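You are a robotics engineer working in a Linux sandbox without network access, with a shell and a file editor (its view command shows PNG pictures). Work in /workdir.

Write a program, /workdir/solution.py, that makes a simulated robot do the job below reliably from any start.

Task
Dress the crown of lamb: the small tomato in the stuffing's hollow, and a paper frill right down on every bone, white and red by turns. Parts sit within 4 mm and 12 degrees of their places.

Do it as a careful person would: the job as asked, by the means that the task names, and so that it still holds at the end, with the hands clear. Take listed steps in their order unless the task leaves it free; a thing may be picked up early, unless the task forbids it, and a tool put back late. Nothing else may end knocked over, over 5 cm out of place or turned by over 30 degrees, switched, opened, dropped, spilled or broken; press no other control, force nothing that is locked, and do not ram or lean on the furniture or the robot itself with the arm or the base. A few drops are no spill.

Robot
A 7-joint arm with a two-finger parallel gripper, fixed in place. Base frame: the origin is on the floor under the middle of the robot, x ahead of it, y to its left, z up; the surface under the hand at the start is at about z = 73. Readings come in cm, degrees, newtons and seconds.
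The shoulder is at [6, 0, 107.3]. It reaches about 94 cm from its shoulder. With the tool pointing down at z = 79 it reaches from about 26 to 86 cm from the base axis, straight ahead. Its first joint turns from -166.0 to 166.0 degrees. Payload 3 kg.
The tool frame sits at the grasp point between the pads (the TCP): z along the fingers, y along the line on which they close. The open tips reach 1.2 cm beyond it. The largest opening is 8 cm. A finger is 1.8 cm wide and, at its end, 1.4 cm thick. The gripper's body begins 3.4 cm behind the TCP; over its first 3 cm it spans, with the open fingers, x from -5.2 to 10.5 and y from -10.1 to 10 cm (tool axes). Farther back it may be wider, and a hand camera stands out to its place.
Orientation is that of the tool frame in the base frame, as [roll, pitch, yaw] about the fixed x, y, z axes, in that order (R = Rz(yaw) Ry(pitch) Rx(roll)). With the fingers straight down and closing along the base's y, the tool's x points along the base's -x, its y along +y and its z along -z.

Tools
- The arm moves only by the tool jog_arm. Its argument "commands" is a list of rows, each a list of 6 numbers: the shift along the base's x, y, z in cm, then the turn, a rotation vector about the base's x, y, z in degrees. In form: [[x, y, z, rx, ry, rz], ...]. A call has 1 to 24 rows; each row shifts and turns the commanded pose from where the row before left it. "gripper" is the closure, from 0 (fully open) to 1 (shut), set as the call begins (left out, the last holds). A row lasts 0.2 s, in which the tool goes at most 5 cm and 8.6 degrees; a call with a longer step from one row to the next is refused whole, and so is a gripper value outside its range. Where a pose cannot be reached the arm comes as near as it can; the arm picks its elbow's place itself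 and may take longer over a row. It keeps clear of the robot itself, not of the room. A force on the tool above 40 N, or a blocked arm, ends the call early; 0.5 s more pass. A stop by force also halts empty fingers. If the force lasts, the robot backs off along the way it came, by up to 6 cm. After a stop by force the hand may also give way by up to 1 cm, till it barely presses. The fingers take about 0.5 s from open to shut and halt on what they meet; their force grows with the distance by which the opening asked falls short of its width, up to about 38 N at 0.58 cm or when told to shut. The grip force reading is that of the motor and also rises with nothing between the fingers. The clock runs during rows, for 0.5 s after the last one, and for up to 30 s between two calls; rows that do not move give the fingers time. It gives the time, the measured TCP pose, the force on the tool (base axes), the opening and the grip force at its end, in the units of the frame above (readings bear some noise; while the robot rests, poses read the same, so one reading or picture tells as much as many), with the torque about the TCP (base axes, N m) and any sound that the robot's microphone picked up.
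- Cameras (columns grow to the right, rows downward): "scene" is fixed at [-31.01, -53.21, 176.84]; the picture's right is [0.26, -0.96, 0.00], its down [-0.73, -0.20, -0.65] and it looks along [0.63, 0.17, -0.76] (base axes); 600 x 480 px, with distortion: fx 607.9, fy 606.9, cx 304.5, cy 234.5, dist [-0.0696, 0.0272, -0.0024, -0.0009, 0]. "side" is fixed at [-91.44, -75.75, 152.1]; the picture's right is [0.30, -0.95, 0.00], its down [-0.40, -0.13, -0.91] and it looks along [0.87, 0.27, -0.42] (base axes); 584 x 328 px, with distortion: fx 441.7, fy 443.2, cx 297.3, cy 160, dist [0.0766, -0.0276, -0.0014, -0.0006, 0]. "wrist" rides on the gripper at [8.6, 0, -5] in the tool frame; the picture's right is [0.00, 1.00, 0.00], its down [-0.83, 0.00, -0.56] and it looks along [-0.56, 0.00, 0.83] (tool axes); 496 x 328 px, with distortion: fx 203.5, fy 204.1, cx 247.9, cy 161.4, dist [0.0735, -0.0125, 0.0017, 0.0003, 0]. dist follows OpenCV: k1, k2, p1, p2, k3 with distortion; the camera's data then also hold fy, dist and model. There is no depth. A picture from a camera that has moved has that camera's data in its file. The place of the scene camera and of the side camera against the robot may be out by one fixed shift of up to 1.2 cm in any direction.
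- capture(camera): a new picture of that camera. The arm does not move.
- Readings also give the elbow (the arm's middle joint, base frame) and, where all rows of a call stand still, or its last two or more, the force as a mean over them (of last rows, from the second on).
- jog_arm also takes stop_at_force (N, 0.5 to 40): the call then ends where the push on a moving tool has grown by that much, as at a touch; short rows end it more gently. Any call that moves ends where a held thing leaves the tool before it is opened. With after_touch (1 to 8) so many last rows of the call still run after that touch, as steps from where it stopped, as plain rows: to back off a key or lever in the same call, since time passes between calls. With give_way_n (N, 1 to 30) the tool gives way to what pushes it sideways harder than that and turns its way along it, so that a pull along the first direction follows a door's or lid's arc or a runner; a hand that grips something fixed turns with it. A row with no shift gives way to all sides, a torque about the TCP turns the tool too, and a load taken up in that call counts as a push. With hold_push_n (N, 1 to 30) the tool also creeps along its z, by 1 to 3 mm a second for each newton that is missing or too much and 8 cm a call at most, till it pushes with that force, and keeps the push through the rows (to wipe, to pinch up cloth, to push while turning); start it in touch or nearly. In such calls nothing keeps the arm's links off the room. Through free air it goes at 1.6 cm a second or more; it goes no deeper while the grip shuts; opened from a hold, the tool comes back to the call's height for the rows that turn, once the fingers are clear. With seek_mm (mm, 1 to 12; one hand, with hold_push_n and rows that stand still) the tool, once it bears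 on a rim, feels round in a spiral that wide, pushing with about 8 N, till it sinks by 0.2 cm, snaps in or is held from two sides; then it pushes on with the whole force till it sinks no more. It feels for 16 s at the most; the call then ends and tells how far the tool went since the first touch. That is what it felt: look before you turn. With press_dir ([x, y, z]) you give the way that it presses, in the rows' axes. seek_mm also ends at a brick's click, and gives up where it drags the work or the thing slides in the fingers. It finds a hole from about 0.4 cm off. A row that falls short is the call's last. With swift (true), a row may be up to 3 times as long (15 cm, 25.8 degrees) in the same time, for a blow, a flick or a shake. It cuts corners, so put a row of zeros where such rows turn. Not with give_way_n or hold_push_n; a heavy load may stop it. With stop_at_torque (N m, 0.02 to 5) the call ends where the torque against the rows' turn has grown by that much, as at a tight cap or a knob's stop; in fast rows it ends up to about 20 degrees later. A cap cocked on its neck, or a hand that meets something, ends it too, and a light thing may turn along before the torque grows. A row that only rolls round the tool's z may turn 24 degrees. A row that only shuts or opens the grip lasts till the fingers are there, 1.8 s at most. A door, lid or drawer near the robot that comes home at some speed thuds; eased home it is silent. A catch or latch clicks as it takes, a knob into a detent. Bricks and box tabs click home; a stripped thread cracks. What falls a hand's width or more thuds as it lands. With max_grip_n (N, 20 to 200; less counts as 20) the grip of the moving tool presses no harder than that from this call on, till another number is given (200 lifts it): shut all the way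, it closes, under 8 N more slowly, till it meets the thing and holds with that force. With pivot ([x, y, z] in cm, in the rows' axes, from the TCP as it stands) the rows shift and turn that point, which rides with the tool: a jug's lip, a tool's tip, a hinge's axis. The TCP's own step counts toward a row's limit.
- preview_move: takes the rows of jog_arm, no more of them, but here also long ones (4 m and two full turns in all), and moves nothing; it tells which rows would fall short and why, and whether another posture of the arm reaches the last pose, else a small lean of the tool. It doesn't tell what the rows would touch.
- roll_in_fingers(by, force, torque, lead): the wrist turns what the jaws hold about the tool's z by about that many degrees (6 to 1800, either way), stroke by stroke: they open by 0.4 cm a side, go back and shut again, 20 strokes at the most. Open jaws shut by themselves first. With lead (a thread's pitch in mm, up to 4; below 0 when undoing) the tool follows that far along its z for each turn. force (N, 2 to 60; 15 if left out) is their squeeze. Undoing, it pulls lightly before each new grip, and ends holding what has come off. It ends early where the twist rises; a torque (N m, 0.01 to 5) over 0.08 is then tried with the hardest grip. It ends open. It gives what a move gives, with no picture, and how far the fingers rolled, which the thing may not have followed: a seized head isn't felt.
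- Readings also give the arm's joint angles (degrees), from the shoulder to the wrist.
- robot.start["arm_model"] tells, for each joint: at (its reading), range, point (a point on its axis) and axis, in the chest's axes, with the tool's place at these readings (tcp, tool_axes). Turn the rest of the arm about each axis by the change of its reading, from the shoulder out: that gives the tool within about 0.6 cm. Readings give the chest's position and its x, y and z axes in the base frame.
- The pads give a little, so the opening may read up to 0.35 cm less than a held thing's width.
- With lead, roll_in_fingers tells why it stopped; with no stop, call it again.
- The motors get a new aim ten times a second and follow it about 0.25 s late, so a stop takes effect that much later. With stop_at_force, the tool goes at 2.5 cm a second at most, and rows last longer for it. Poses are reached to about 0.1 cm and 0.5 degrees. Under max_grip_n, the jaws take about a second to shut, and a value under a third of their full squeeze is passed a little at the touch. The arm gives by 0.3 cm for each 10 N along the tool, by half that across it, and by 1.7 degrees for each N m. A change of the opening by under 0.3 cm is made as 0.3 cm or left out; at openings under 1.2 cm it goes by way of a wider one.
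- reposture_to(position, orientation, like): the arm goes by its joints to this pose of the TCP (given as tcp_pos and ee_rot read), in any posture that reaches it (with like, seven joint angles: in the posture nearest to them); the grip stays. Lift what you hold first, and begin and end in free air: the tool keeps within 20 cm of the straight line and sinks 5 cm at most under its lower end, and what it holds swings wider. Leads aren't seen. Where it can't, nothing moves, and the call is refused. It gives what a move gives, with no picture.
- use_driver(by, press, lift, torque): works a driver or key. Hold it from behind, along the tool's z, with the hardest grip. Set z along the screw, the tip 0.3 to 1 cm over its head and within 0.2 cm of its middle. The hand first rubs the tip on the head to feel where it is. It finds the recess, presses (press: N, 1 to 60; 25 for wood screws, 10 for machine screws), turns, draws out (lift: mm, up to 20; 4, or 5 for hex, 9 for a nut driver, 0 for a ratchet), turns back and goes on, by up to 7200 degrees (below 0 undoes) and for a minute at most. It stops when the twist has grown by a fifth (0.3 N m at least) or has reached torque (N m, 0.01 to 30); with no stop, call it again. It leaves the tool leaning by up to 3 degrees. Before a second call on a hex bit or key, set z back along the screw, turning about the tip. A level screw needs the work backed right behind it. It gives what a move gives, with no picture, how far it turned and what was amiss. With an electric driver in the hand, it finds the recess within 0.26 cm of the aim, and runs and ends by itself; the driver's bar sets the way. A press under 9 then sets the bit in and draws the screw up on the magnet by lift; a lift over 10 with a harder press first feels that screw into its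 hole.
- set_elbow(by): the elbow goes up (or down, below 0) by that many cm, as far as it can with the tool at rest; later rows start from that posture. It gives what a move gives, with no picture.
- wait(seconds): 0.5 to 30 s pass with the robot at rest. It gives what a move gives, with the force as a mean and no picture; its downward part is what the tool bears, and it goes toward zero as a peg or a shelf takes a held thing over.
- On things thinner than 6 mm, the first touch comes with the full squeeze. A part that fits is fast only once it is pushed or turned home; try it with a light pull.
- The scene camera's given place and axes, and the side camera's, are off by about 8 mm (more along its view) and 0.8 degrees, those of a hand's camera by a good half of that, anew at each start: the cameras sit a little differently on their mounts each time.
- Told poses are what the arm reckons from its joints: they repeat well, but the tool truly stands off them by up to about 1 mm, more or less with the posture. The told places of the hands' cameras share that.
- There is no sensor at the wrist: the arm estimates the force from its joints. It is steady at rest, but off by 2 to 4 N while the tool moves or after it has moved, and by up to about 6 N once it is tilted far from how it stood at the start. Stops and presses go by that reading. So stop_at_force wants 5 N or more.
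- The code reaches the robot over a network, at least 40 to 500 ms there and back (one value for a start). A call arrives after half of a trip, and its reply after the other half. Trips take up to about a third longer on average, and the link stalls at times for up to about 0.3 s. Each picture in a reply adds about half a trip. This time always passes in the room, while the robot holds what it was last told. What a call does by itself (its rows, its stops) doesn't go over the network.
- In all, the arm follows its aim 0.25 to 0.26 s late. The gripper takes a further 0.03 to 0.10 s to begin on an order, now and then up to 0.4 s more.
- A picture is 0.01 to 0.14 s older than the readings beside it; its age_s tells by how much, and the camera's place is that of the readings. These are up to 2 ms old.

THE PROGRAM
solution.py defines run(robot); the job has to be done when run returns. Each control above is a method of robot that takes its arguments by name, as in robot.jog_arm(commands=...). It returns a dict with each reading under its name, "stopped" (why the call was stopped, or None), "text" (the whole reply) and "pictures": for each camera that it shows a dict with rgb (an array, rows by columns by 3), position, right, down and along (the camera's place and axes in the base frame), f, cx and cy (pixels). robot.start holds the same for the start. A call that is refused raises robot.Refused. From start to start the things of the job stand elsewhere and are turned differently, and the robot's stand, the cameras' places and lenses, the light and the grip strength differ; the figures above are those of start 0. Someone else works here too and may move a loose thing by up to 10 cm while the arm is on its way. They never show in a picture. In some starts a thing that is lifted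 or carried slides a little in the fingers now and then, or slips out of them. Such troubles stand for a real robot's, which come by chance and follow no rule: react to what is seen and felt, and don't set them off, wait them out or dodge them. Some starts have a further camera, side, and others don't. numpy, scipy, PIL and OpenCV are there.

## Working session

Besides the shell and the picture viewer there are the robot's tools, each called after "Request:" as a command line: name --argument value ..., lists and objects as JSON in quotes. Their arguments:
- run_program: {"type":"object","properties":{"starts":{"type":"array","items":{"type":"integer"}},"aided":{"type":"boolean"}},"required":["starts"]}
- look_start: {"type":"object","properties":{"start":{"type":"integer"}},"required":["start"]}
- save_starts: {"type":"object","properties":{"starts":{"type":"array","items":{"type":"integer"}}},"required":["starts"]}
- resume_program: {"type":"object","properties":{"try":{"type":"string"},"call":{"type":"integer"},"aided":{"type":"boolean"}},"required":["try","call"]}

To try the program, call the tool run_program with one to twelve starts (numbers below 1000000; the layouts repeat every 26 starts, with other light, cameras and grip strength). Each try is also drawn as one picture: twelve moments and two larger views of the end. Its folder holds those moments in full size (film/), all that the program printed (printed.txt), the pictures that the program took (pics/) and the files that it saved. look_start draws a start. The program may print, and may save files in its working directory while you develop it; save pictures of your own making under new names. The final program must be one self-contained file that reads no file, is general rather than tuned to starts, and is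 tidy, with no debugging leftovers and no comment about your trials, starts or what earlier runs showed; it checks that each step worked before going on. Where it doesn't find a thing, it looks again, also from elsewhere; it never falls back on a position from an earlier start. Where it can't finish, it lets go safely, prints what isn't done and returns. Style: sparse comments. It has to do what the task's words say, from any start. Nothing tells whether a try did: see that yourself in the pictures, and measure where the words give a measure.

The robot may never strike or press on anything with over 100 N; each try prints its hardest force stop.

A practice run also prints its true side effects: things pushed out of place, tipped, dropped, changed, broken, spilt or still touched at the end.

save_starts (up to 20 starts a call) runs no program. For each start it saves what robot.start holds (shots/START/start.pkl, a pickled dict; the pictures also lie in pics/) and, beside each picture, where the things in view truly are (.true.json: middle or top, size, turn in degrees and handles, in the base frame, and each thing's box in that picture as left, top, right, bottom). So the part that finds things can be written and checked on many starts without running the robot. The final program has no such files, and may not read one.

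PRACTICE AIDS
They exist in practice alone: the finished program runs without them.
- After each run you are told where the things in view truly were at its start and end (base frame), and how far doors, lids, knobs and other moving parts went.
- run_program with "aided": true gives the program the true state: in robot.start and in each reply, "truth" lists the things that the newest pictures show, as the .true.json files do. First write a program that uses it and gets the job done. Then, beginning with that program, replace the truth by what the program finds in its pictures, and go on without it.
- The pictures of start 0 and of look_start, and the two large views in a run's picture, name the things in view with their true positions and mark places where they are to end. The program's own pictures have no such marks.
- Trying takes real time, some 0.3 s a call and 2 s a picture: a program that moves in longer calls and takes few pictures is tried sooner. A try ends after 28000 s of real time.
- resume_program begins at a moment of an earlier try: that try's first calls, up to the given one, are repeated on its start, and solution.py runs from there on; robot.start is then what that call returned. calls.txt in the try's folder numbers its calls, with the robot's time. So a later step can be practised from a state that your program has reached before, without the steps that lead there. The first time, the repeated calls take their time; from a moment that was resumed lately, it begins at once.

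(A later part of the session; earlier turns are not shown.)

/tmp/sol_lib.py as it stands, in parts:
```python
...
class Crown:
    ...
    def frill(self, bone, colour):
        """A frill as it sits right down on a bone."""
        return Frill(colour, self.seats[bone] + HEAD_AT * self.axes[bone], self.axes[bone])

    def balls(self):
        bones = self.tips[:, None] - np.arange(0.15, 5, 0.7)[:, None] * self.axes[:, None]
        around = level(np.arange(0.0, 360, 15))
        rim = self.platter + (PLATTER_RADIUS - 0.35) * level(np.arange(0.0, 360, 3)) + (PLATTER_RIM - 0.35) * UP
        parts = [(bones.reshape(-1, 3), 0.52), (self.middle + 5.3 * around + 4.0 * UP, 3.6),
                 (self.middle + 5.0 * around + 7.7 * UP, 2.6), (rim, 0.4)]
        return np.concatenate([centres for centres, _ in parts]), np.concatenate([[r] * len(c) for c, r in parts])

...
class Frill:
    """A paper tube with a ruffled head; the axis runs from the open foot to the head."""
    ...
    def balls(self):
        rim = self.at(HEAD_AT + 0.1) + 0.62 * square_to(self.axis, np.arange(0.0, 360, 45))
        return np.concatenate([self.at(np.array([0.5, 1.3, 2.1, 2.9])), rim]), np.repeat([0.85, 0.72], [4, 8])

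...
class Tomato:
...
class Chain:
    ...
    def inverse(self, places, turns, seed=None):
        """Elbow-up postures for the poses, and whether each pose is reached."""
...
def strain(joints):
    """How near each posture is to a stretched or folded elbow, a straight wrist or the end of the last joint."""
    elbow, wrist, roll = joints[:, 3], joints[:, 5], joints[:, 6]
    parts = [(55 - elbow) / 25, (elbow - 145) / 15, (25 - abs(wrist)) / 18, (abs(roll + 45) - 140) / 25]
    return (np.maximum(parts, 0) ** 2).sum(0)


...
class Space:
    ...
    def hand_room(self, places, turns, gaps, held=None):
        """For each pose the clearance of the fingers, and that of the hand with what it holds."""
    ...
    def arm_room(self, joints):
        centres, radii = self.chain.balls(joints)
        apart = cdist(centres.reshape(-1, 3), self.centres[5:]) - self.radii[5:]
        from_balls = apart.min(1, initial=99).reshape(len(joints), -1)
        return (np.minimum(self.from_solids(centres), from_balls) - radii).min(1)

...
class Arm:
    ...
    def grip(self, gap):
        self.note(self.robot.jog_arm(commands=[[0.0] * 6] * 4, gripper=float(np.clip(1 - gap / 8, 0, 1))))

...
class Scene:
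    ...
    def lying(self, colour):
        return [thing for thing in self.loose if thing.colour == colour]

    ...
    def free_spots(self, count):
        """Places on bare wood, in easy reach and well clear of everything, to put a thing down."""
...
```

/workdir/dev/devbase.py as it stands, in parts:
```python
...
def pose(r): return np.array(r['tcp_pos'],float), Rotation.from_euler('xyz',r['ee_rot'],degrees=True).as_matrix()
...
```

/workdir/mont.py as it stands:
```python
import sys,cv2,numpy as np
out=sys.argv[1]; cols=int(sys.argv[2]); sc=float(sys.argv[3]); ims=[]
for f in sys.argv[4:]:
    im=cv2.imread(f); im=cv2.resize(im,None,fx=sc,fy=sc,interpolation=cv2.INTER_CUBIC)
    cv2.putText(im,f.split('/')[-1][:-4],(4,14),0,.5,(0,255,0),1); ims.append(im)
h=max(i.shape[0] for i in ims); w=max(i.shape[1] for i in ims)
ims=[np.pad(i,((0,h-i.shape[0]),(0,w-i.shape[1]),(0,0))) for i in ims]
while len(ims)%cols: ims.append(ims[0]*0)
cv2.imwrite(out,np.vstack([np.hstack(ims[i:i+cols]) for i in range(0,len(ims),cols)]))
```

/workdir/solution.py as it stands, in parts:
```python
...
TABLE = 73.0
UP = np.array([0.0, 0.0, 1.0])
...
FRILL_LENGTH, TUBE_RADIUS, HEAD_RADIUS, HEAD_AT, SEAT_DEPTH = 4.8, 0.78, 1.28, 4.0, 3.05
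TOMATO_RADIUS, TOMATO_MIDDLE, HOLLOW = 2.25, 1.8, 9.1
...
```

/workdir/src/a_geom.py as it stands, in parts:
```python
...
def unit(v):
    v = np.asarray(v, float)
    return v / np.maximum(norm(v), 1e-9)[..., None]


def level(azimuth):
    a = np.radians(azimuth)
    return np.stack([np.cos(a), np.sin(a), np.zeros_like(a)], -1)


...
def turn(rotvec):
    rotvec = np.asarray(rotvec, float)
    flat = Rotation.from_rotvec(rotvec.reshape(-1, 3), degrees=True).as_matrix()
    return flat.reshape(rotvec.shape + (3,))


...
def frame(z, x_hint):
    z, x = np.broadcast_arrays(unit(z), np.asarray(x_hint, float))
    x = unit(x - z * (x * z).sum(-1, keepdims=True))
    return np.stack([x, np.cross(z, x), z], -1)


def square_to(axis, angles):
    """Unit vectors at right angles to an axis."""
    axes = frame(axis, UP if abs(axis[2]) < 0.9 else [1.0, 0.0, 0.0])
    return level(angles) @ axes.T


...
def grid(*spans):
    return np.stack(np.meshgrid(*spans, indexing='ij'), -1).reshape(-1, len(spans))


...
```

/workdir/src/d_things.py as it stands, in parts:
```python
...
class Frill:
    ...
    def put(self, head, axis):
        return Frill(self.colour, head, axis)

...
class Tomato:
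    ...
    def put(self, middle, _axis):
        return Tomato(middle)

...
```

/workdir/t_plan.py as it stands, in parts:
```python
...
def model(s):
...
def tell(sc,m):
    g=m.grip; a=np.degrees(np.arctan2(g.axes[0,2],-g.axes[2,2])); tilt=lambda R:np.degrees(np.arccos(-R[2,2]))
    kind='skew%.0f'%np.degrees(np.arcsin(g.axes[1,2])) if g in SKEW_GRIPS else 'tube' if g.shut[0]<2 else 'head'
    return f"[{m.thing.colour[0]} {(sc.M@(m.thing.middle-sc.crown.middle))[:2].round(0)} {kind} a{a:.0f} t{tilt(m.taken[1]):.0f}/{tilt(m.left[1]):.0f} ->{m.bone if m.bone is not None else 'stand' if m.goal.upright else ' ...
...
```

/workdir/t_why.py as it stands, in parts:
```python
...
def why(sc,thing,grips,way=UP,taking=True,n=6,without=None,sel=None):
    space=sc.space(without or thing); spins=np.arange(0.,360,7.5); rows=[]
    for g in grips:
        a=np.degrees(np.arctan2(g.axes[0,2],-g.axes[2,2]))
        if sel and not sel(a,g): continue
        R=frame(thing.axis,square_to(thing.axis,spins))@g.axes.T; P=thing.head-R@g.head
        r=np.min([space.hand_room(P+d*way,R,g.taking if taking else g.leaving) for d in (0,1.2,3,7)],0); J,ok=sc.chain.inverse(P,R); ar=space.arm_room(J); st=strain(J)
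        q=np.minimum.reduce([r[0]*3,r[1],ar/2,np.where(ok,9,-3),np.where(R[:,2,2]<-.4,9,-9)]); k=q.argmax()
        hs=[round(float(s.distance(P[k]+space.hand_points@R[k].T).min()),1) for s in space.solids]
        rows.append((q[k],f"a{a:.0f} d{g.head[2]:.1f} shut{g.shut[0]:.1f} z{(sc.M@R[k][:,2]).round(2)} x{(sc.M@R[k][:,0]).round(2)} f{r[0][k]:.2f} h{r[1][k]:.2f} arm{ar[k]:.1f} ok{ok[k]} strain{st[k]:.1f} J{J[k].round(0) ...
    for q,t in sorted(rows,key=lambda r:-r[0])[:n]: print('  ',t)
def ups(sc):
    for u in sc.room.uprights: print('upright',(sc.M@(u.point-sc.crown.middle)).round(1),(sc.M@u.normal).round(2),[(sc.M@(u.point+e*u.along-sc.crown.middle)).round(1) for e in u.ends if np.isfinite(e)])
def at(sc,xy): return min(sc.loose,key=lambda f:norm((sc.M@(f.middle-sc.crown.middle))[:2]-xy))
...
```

```bash
cd /workdir && sed -i 's/rows.append((q\[k\],f"a{a:.0f} /rows.append((q[k],f"a{a:.0f} k{np.degrees(np.arcsin(g.axes[1,2])):.0f} /' t_why.py && cat > t_x.py <<'E'
from t_why import *
sc=model(12); f=at(sc,[10,40]); sc.loose=[f]; why(sc,f,SKEW_GRIPS,n=6)
sc=model(25); ups(sc); f=at(sc,[-7,14]); print(sc.M@f.axis,sc.M@(f.head-sc.crown.middle),sc.M@(sc.board.middle-sc.crown.middle)); sc.loose=[f]+[g for g in sc.loose if g.colour=='red']; why(sc,f,FRILL_GRIPS,n=4);  why(sc,f,SKEW_GRIPS,n=6)
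E
python3 t_x.py; python3 mont.py v/a.png 3 1 $(ls runs/011_start25/pics/*wrist.png | sed -n '2,10p')
```

```text
   a60 k-62 d0.3 shut4.7 z[ 0.14  0.41 -0.9 ] x[-0.08 -0.9  -0.42] f-0.30 h-0.61 arm0.1 okTrue strain0.0 J[ 33.  74.   0.  53.  28.  35. -71.] solids[1.3, -0.5, 8.2, 14.6, 0.3]
   a-30 k62 d0.0 shut4.7 z[ 0.12  0.74 -0.66] x[0.07 0.66 0.75] f-0.13 h-1.01 arm4.9 okTrue strain0.0 J[31. 74. -0. 56. 71. 37. 73.] solids[0.4, -1.0, 3.6, 13.5, -0.6]
   a30 k-75 d0.4 shut4.9 z[ 0.24  0.55 -0.8 ] x[-0.28 -0.75 -0.6 ] f-0.23 h-1.08 arm0.5 okTrue strain0.0 J[ 34.  71.  -0.  61.  52.  24. -79.] solids[-1.1, -0.6, 6.3, 14.1, 0.0]
   a30 k-62 d0.0 shut4.7 z[ 0.    0.53 -0.85] x[-0.22 -0.83 -0.52] f-0.37 h-1.35 arm2.3 okTrue strain0.2 J[ 30.  79.  -0.  43.  39.  47. -71.] solids[-0.1, 0.4, 5.6, 14.4, -0.9]
   a60 k-75 d0.5 shut4.9 z[ 0.26  0.4  -0.88] x[-0.26 -0.85 -0.46] f-0.42 h-1.36 arm-0.5 okTrue strain0.0 J[ 34.  71.  -0.  61.  28.  24. -60.] solids[0.7, -1.4, 7.9, 14.4, -0.3]
   a90 k-42 d0.6 shut2.5 z[ 0.28  0.2  -0.94] x[ 0.25 -0.96 -0.12] f-0.57 h-0.89 arm0.0 okTrue strain0.0 J[ 33.  75.  -0.  51.   1.  33. -71.] solids[1.4, -0.9, 6.4, 15.6, 0.4]
upright [-3.  41.8  0. ] [-0. -1.  0.] []
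upright [ 39.6 -40.8   0. ] [-1. -0.  0.] []
upright [19.3  9.   0. ] [-0.88 -0.    0.47] [array([19.2, 31. ,  0. ]), array([ 19.3, -13. ,   0. ])]
[-0.59000686 -0.79816345  0.12176621] [-7.55049785 12.33893849  1.28061965] [-0.38680222 24.78752739  0.        ]
   a90 k0 d0.6 shut2.2 z[ 0.14 -0.25 -0.96] x[-0.59 -0.8   0.12] f-0.55 h-1.34 arm6.7 okTrue strain0.1 J[  9.  32.   0. 129. -51.  20.   4.] solids[2.2, 17.2, 38.8, 19.4, -0.0, 2.1]
   a-90 k0 d0.6 shut2.2 z[ 0.14 -0.25 -0.96] x[ 0.59  0.8  -0.12] f-0.55 h-1.34 arm6.7 okTrue strain0.1 J[   9.   32.    0.  129.  -51.   20. -176.] solids[2.2, 18.1, 38.7, 19.4, -0.0, 2.1]
   a-75 k0 d0.2 shut1.4 z[ 0.29 -0.03 -0.96] x[0.53 0.84 0.13] f-0.60 h-1.05 arm3.7 okTrue strain1.5 J[   4.   35.   -0.  128.  -73.    3. -160.] solids[2.1, 18.6, 38.6, 19.2, 0.1, 2.3]
   a75 k0 d0.2 shut1.4 z[ 0.29 -0.03 -0.96] x[-0.53 -0.84 -0.13] f-0.60 h-1.05 arm3.7 okTrue strain1.5 J[  4.  35.  -0. 128. -73.   3.  20.] solids[2.1, 19.1, 38.6, 19.2, 0.1, 2.3]
   a-30 k-75 d0.4 shut4.9 z[ 0.08  0.07 -0.99] x[-0.72  0.69 -0.01] f0.13 h0.50 arm5.1 okTrue strain0.6 J[ 13.  33.   0. 131.  15.  11.  42.] solids[4.1, 19.6, 37.6, 18.5, 2.2, 4.5]
   a-60 k-62 d0.3 shut4.7 z[ 0.08  0.08 -0.99] x[-0.49  0.87  0.03] f-0.01 h0.42 arm4.9 okTrue strain0.6 J[ 13.  33.   0. 131.  19.  11.  56.] solids[3.9, 19.4, 36.7, 17.2, 2.2, 4.4]
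   a90 k75 d0.6 shut4.9 z[ 0.44 -0.45 -0.78] x[ 0.5  -0.6   0.63] f-0.15 h0.07 arm9.7 okTrue strain0.0 J[ 16.  34.   0. 126. -93.  34. -28.] solids[1.8, 13.4, 40.0, 19.5, 3.3, 0.9]
   a60 k75 d0.5 shut4.9 z[ 0.43 -0.29 -0.86] x[ 0.58 -0.64  0.51] f-0.20 h-0.12 arm7.3 okTrue strain0.0 J[ 11.  33.   0. 126. -98.  21. -29.] solids[2.6, 15.4, 40.4, 20.2, 1.8, 1.9]
   a30 k75 d0.4 shut4.9 z[ 0.27 -0.07 -0.96] x[ 0.72 -0.65  0.25] f-0.18 h-0.79 arm4.4 okTrue strain1.2 J[  5.  34.  -0. 129. -69.   5. -65.] solids[3.3, 18.6, 39.7, 19.9, -0.2, 3.8]
   a120 k75 d0.6 shut4.9 z[ 0.43 -0.59 -0.68] x[ 0.46 -0.51  0.73] f-0.28 h-0.44 arm8.7 okTrue strain0.0 J[ 21.  36.   0. 124. -87.  45. -31.] solids[0.7, 11.9, 39.7, 18.6, 3.5, -0.3]
```

View /workdir/v/a.png

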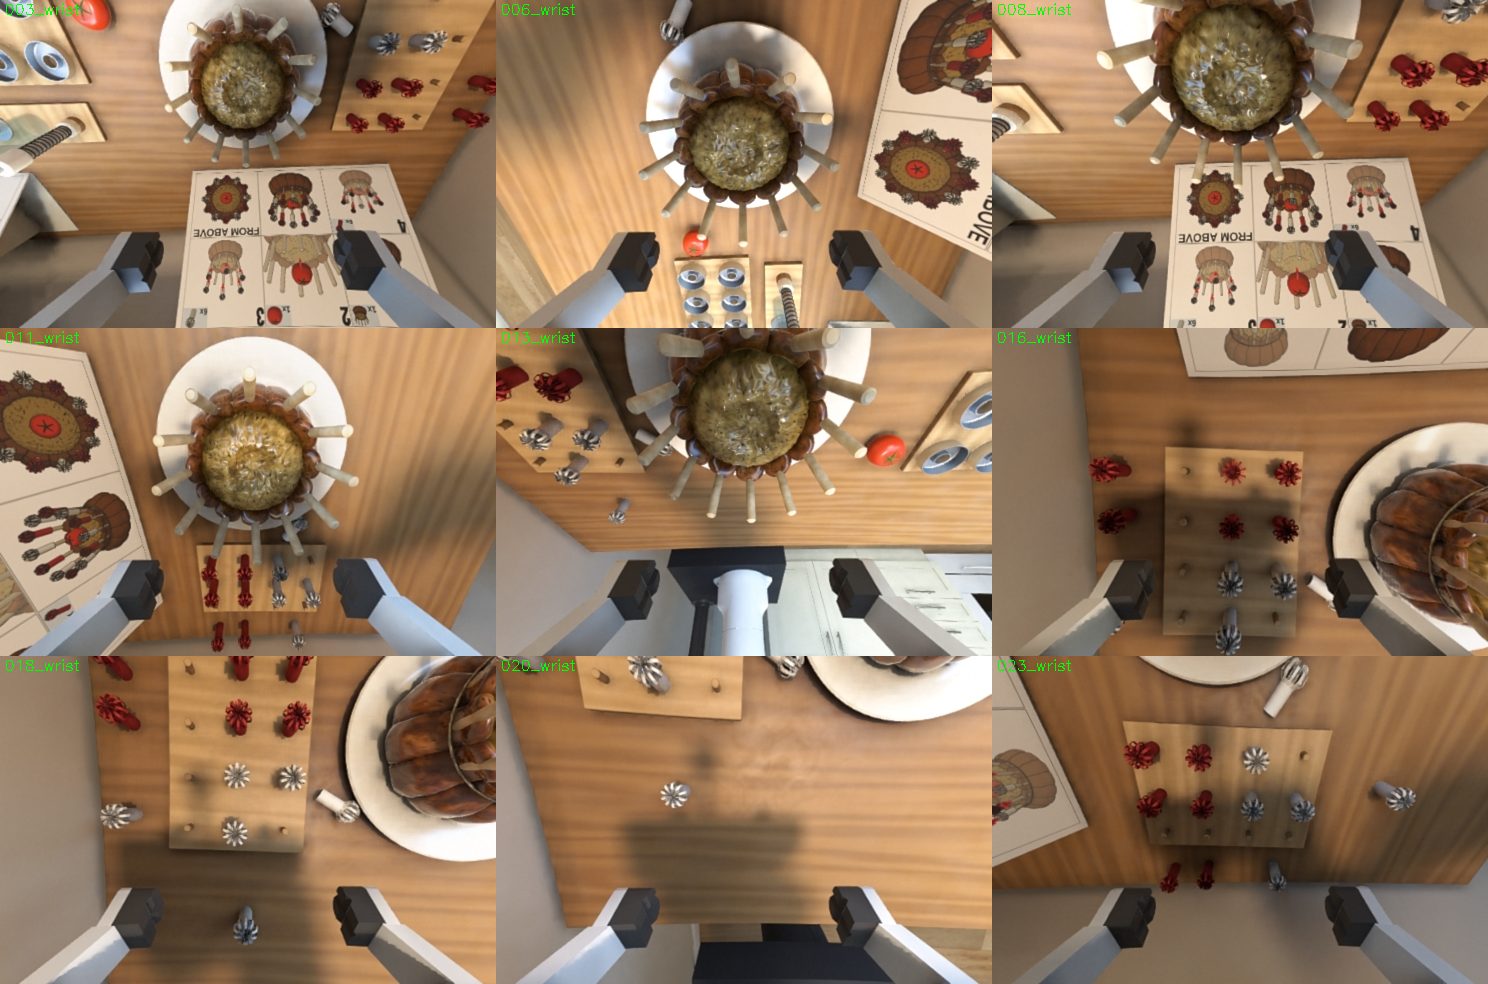

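```bash
cd /workdir && cat > src/j_plan.py <<'E'


class Grip:
    """A way to hold a thing: its axes and the place of its head in the tool frame, and the openings of the fingers."""

    def __init__(self, axes, head, shut, taking, leaving, cost):
        self.axes, self.head, self.cost = axes, head, cost
        self.shut, self.taking, self.leaving = shut, taking, leaving

    def held(self, thing, place, tool):
        """The thing as it sits in a hand at this pose."""
        return thing.put(place + tool @ self.head, tool @ self.axes[:, 2])

    def box(self, thing):
        centres, radii = self.held(thing, np.zeros(3), np.eye(3)).balls()
        return np.array([(centres - radii[:, None]).min(0), (centres + radii[:, None]).max(0)])


def side_grip(angle, beyond, below_head, shut, taking, leaving, cost):
    """Pads on two sides, with the fingers at an angle to the thing's axis and the thing beyond the pads' middle."""
    axis = turn([0, -angle, 0]) @ -UP
    return Grip(frame(axis, [0, 1, 0]), beyond * UP + below_head * axis, [shut], taking, leaving,
                cost + 0.2 * (angle / 45) ** 2)


def skew_grip(axes, beyond):
    """A frill pinched aslant, by its head or, at a great skew, from end to end; good only for moving it aside."""
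    axis = axes[:, 2]
    facing, skew = np.array([0, np.copysign(1, axis[1]), 0]), abs(axis[1])
    head, width = np.array([-0.75 * skew * np.sign(axis[0]), 0, beyond]) * [-1, 1, 1], 2.6
    if skew > 0.7:
        ends = np.array([-HEAD_AT * axis - TUBE_RADIUS * unit(facing - skew * axis), 0.95 * facing])
        head, width = beyond * UP - ends.mean(0), (ends[1] - ends[0]) @ facing
    cost = 1 + beyond + 1.5 * skew + 9 * (0.67 < skew < 0.85)
    return Grip(axes, head, width - np.array([0.15, 0.45, 0.75]), width + 0.9, width + 1.3, cost)


ANGLES = [sign * angle for angle in (10, 20, 30, 37.5, 45, 52.5, 60, 75, 90) for sign in (1, -1)]
TOMATO_GRIPS = [side_grip(angle, beyond, 0, 4.3, 6.5, 5.5, 0) for angle in (0, -15, 15, -30, 30) for beyond in (0.5, 0.8)]
FRILL_GRIPS = [side_grip(angle, beyond, 0, 2.22, 4.0, 3.6, beyond / 4) for angle in [0, *ANGLES] for beyond in (0, 0.6)]
FRILL_GRIPS += [side_grip(angle, 0.7, 2.0, 1.38, 3.6, 3.6, 0.4) for angle in ANGLES if abs(angle) > 40]


def shortfall(room, ample):
    return np.maximum(1 - room / ample, 0) ** 2


def pose_costs(space, places, turns, gaps, way):
    """How tight or strained each pose is, with the straight way out of it; infinite where it cannot be had."""
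    costs = np.where(turns[:, 2, 2] < -0.4, 0.1 * (1 + turns[:, 2, 2]), np.inf)
    fingers, hand = np.full((2, len(places)), space.FAR)
    for distance in (0, 1.2, 3, LIFT):
        live = np.flatnonzero(np.isfinite(costs))
        if len(live):
            room = space.hand_room(places[live] + distance * way, turns[live], gaps[live])
            fingers[live], hand[live] = np.minimum([fingers[live], hand[live]], room)
            costs[(fingers < 0.08) | (hand < 0.25)] = np.inf
    costs += 1.5 * shortfall(fingers, 0.9) + 2 * shortfall(hand, 1.8)
    joints = np.zeros((len(places), 7))
    for distance in (0, LIFT):
        live = np.flatnonzero(np.isfinite(costs))
        if len(live):
            joints[live], reached = space.chain.inverse(places[live] + distance * way, turns[live],
                                                        joints[live] if distance else None)
            room = space.arm_room(joints[live])
            costs[live] += np.where(reached & (room > 0.5), shortfall(room, 4) + strain(joints[live]) / 2, np.inf)
    return costs


class Options:
    """For each grip the best pose of the hand that holds a thing at its place."""

    def __init__(self, space, thing, grips, way=UP, taking=True, spins=np.arange(0.0, 360, 7.5)):
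        self.thing, self.grips, self.way = thing, grips, way
        turns = frame(thing.axis, square_to(thing.axis, spins)) @ np.array([[grip.axes.T] for grip in grips])
        places = thing.head - np.einsum('gsij,gj->gsi', turns, [grip.head for grip in grips])
        gaps = np.repeat([grip.taking if taking else grip.leaving for grip in grips], len(spins))
        costs = pose_costs(space, places.reshape(-1, 3), turns.reshape(-1, 3, 3), gaps, way).reshape(len(grips), -1)
        best = np.arange(len(grips)), costs.argmin(1)
        self.costs, self.places, self.turns = costs[best] + [grip.cost / 2 for grip in grips], places[best], turns[best]


def skew_options(space, frill):
    """The dozen best ways to pinch a frill that is in a tight corner."""
    yaw, lean, tip = grid(np.arange(0.0, 360, 7.5), np.arange(-48.0, 49, 6), [0, -12, 12, -28, 28]).T
    turns = frame(-UP, level(yaw)) @ turn(np.outer(lean, [0, 1, 0])) @ turn(np.outer(tip, [1, 0, 0]))
    own = frame(frill.axis, square_to(frill.axis, 0.0))
    grips = [skew_grip(tool.T @ own, beyond) for tool in turns for beyond in (0.5, 0.8)]
    costs = Options(space, frill, grips, spins=np.zeros(1)).costs + [grip.cost / 2 for grip in grips]
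    return Options(space, frill, [grips[index] for index in np.argsort(costs)[:12]], spins=np.zeros(1))


class Move:
    """A thing taken from one place to another with one grip; the cost includes what then remains to be done."""

    def __init__(self, source, target, bone=None, remains=0.0):
        best = np.argmin(source.costs + target.costs)
        self.cost, self.grip, self.bone = source.costs[best] + target.costs[best] + remains, source.grips[best], bone
        self.thing, self.goal, self.way = source.thing, target.thing, target.way
        self.taken, self.left = ((options.places[best], options.turns[best]) for options in (source, target))


def cheapest(moves):
    return min(moves, key=lambda move: move.cost)


def plan_tomato(scene):
    tomato = scene.lying('tomato')[0]
    space = scene.space(tomato)
    source = Options(space, tomato, TOMATO_GRIPS)
    return Move(source, Options(space, Tomato(scene.crown.hollow + DROP * UP), TOMATO_GRIPS, taking=False))


def open_bones(scene, colour):
    """The bare bones on which a frill of this colour would keep the colours by turns."""
    return [bone for bone in range(12) if bone not in scene.seated
            and all(((bone - other) % 2 == 0) == (frill.colour == colour) for other, frill in scene.seated.items())]


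def rests(scene, colour, count):
    """A thing as it could be put down at free places: upright, and a frill also lying in several directions."""
    spots = scene.free_spots(count)
    if colour == 'tomato':
        return [Tomato(spot + TOMATO_MIDDLE * UP) for spot in spots]
    both = [Frill(colour, spot, level(heading)).rests(TABLE) for spot in spots for heading in np.arange(0.0, 360, 60)]
    return [standing for standing, _ in both[::6]] + [lying for _, lying in both]


def raised(thing):
    return thing.put(thing.head + DROP * UP, thing.axis)


def plan_frill(scene, colour):
    """The easiest move of the best pairing of frills and bones; a frill that suits no bone is first put down anew."""
    crown, space, frills = scene.crown, scene.space(), scene.lying(colour)
    bones = {bone: Options(space, crown.frill(bone, colour), FRILL_GRIPS, crown.axes[bone], False)
             for bone in open_bones(scene, colour)}

    def onto_bones(source):
        return [Move(source, target, bone) for bone, target in bones.items()]

    sources = [Options(scene.space(frill), frill, FRILL_GRIPS) for frill in frills]
    direct = np.array([onto_bones(source) for source in sources])
    best = cheapest(direct[linear_sum_assignment([[min(move.cost, 5) for move in row] for row in direct])])
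    if best.cost < 2.0:
        return best
    stages = []
    for rest in rests(scene, colour, 3):
        source = Options(space, rest, FRILL_GRIPS)
        onward = [Move(source, stage, None, remains) for stage, remains in stages if stage.thing.upright]
        stages.append((Options(space, raised(rest), FRILL_GRIPS), 1.5 + cheapest(onto_bones(source) + onward).cost))
    moves = [*direct.ravel()] + [Move(source, stage, None, remains) for source in sources for stage, remains in stages]
    if cheapest(moves).cost > 6:
        for source in (skew_options(scene.space(frill), frill) for frill in frills):
            moves += [Move(source, Options(space, stage.thing, source.grips), None, remains) for stage, remains in stages]
    return cheapest(moves)
E
sed -i 's/if g in SKEW_GRIPS/if len(g.shut)>1/' t_plan.py
cat > t_x.py <<'E'
from t_why import *
for s,xy in ((12,[10,40]),(25,[-7,14]),(23,[16,36]),(21,[21,32])):
    sc=model(s); f=at(sc,xy); sc.loose=[f]+[g for g in sc.loose if g.colour=='red' and f.colour=='white']; t=time.time(); sp=sc.space(f); o=skew_options(sp,f); print(s,time.time()-t)
    for k in range(4):
        g=o.grips[k]; P,R=o.places[k:k+1],o.turns[k:k+1]; J,ok=sc.chain.inverse(P,R)
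        print('  %.1f'%o.costs[k],'skew %.0f'%np.degrees(np.arcsin(g.axes[1,2])),g.head.round(2),g.shut[0].round(1),'z',(sc.M@R[0][:,2]).round(2),'x',(sc.M@R[0][:,0]).round(2),np.round(sp.hand_room(P,R,g.taking),2).ravel(),sp.arm_room(J).round(1),J[0].round(0))
E
python3 t_x.py
```

```text
12 0.354097843170166
  inf skew 35 [0.43 0.   0.5 ] 2.4 z [-0.74  0.   -0.67] x [ 0.67  0.   -0.74] [-1.23 -7.14] [4.9] [ 31.  53.   0.  89. 155.  51.  42.]
  inf skew 35 [0.43 0.   0.8 ] 2.4 z [-0.74  0.   -0.67] x [ 0.67  0.   -0.74] [-1.23 -7.14] [5.] [ 31.  53.   0.  89. 155.  50.  42.]
  inf skew 45 [ 0.73  1.21 -0.38] 4.2 z [-0.73 -0.21 -0.65] x [ 0.67  0.   -0.74] [ -3.95 -10.3 ] [-1.7] [ 33.  61.   0.  86. 154.  72.  45.]
  inf skew 45 [ 0.73  1.21 -0.08] 4.2 z [-0.73 -0.21 -0.65] x [ 0.67  0.   -0.74] [ -4.02 -10.37] [-1.6] [ 33.  61.   0.  86. 153.  72.  46.]
25 1.7306699752807617
  7.7 skew -44 [-0.52  0.    0.5 ] 2.4 z [ 0. -0. -1.] x [-0.13  0.99 -0.  ] [0.1  0.78] [5.3] [ 11.  32.  -0. 131.  -0.  17.  93.]
  7.6 skew -51 [-0.91 -1.32  0.52] 4.4 z [-0.03  0.1  -0.99] x [-0.26  0.96  0.1 ] [0.6  0.32] [4.2] [ 12.  33.   0. 127.  17.  21.  70.]
  7.8 skew -44 [-0.52  0.    0.8 ] 2.4 z [ 0. -0. -1.] x [-0.13  0.99 -0.  ] [0.1  0.78] [5.6] [ 11.  32.  -0. 131.  -0.  18.  93.]
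  inf skew 70 [-0.21  1.54  0.27] 4.8 z [ 0.69 -0.3  -0.65] x [ 0.66 -0.09  0.74] [-0.87 -0.75] [9.8] [  17.   34.    0.  130. -127.   38.  -27.]
23 0.35124731063842773
  1.4 skew -28 [0.  0.  0.5] 2.4 z [ 0.47  0.06 -0.88] x [ 0.13 -0.99  0.  ] [1.88 1.65] [3.3] [ 23.  62.   0.  76. -25.  17. -51.]
  1.5 skew -28 [-0.35  0.    0.5 ] 2.4 z [ 0.47  0.09 -0.88] x [-0.   -0.99 -0.1 ] [1.76 1.41] [3.9] [ 23.  61.   0.  77. -23.  15. -45.]
  1.6 skew -28 [0.  0.  0.5] 2.4 z [ 0.45  0.12 -0.88] x [ 0.26 -0.97  0.  ] [1.88 1.65] [3.] [ 23.  61.   0.  77. -16.  14. -67.]
  1.5 skew -28 [0.  0.  0.8] 2.4 z [ 0.47  0.06 -0.88] x [ 0.13 -0.99  0.  ] [2.1  1.92] [3.3] [ 23.  61.   0.  76. -26.  17. -51.]
21 0.2879922389984131
  2.0 skew -28 [0.  0.  0.5] 2.4 z [ 0.47 -0.   -0.88] x [-0. -1.  0.] [1.88 0.69] [4.5] [ 24.  78.   0.  43. -20.  34. -51.]
  1.9 skew -28 [0.  0.  0.8] 2.4 z [ 0.47 -0.   -0.88] x [-0. -1.  0.] [2.14 0.85] [4.6] [ 24.  77.   0.  45. -20.  34. -51.]
  2.3 skew 27 [-0.33  0.    0.5 ] 2.4 z [ 0.54 -0.   -0.84] x [-0.48  0.82 -0.31] [1.21 0.47] [5.] [ 24.  76.   0.  49. -29.  27. 103.]
  2.3 skew 27 [-0.33  0.    0.8 ] 2.4 z [ 0.54 -0.   -0.84] x [-0.48  0.82 -0.31] [1.39 0.59] [5.] [ 24.  75.   0.  51. -30.  27. 103.]
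```

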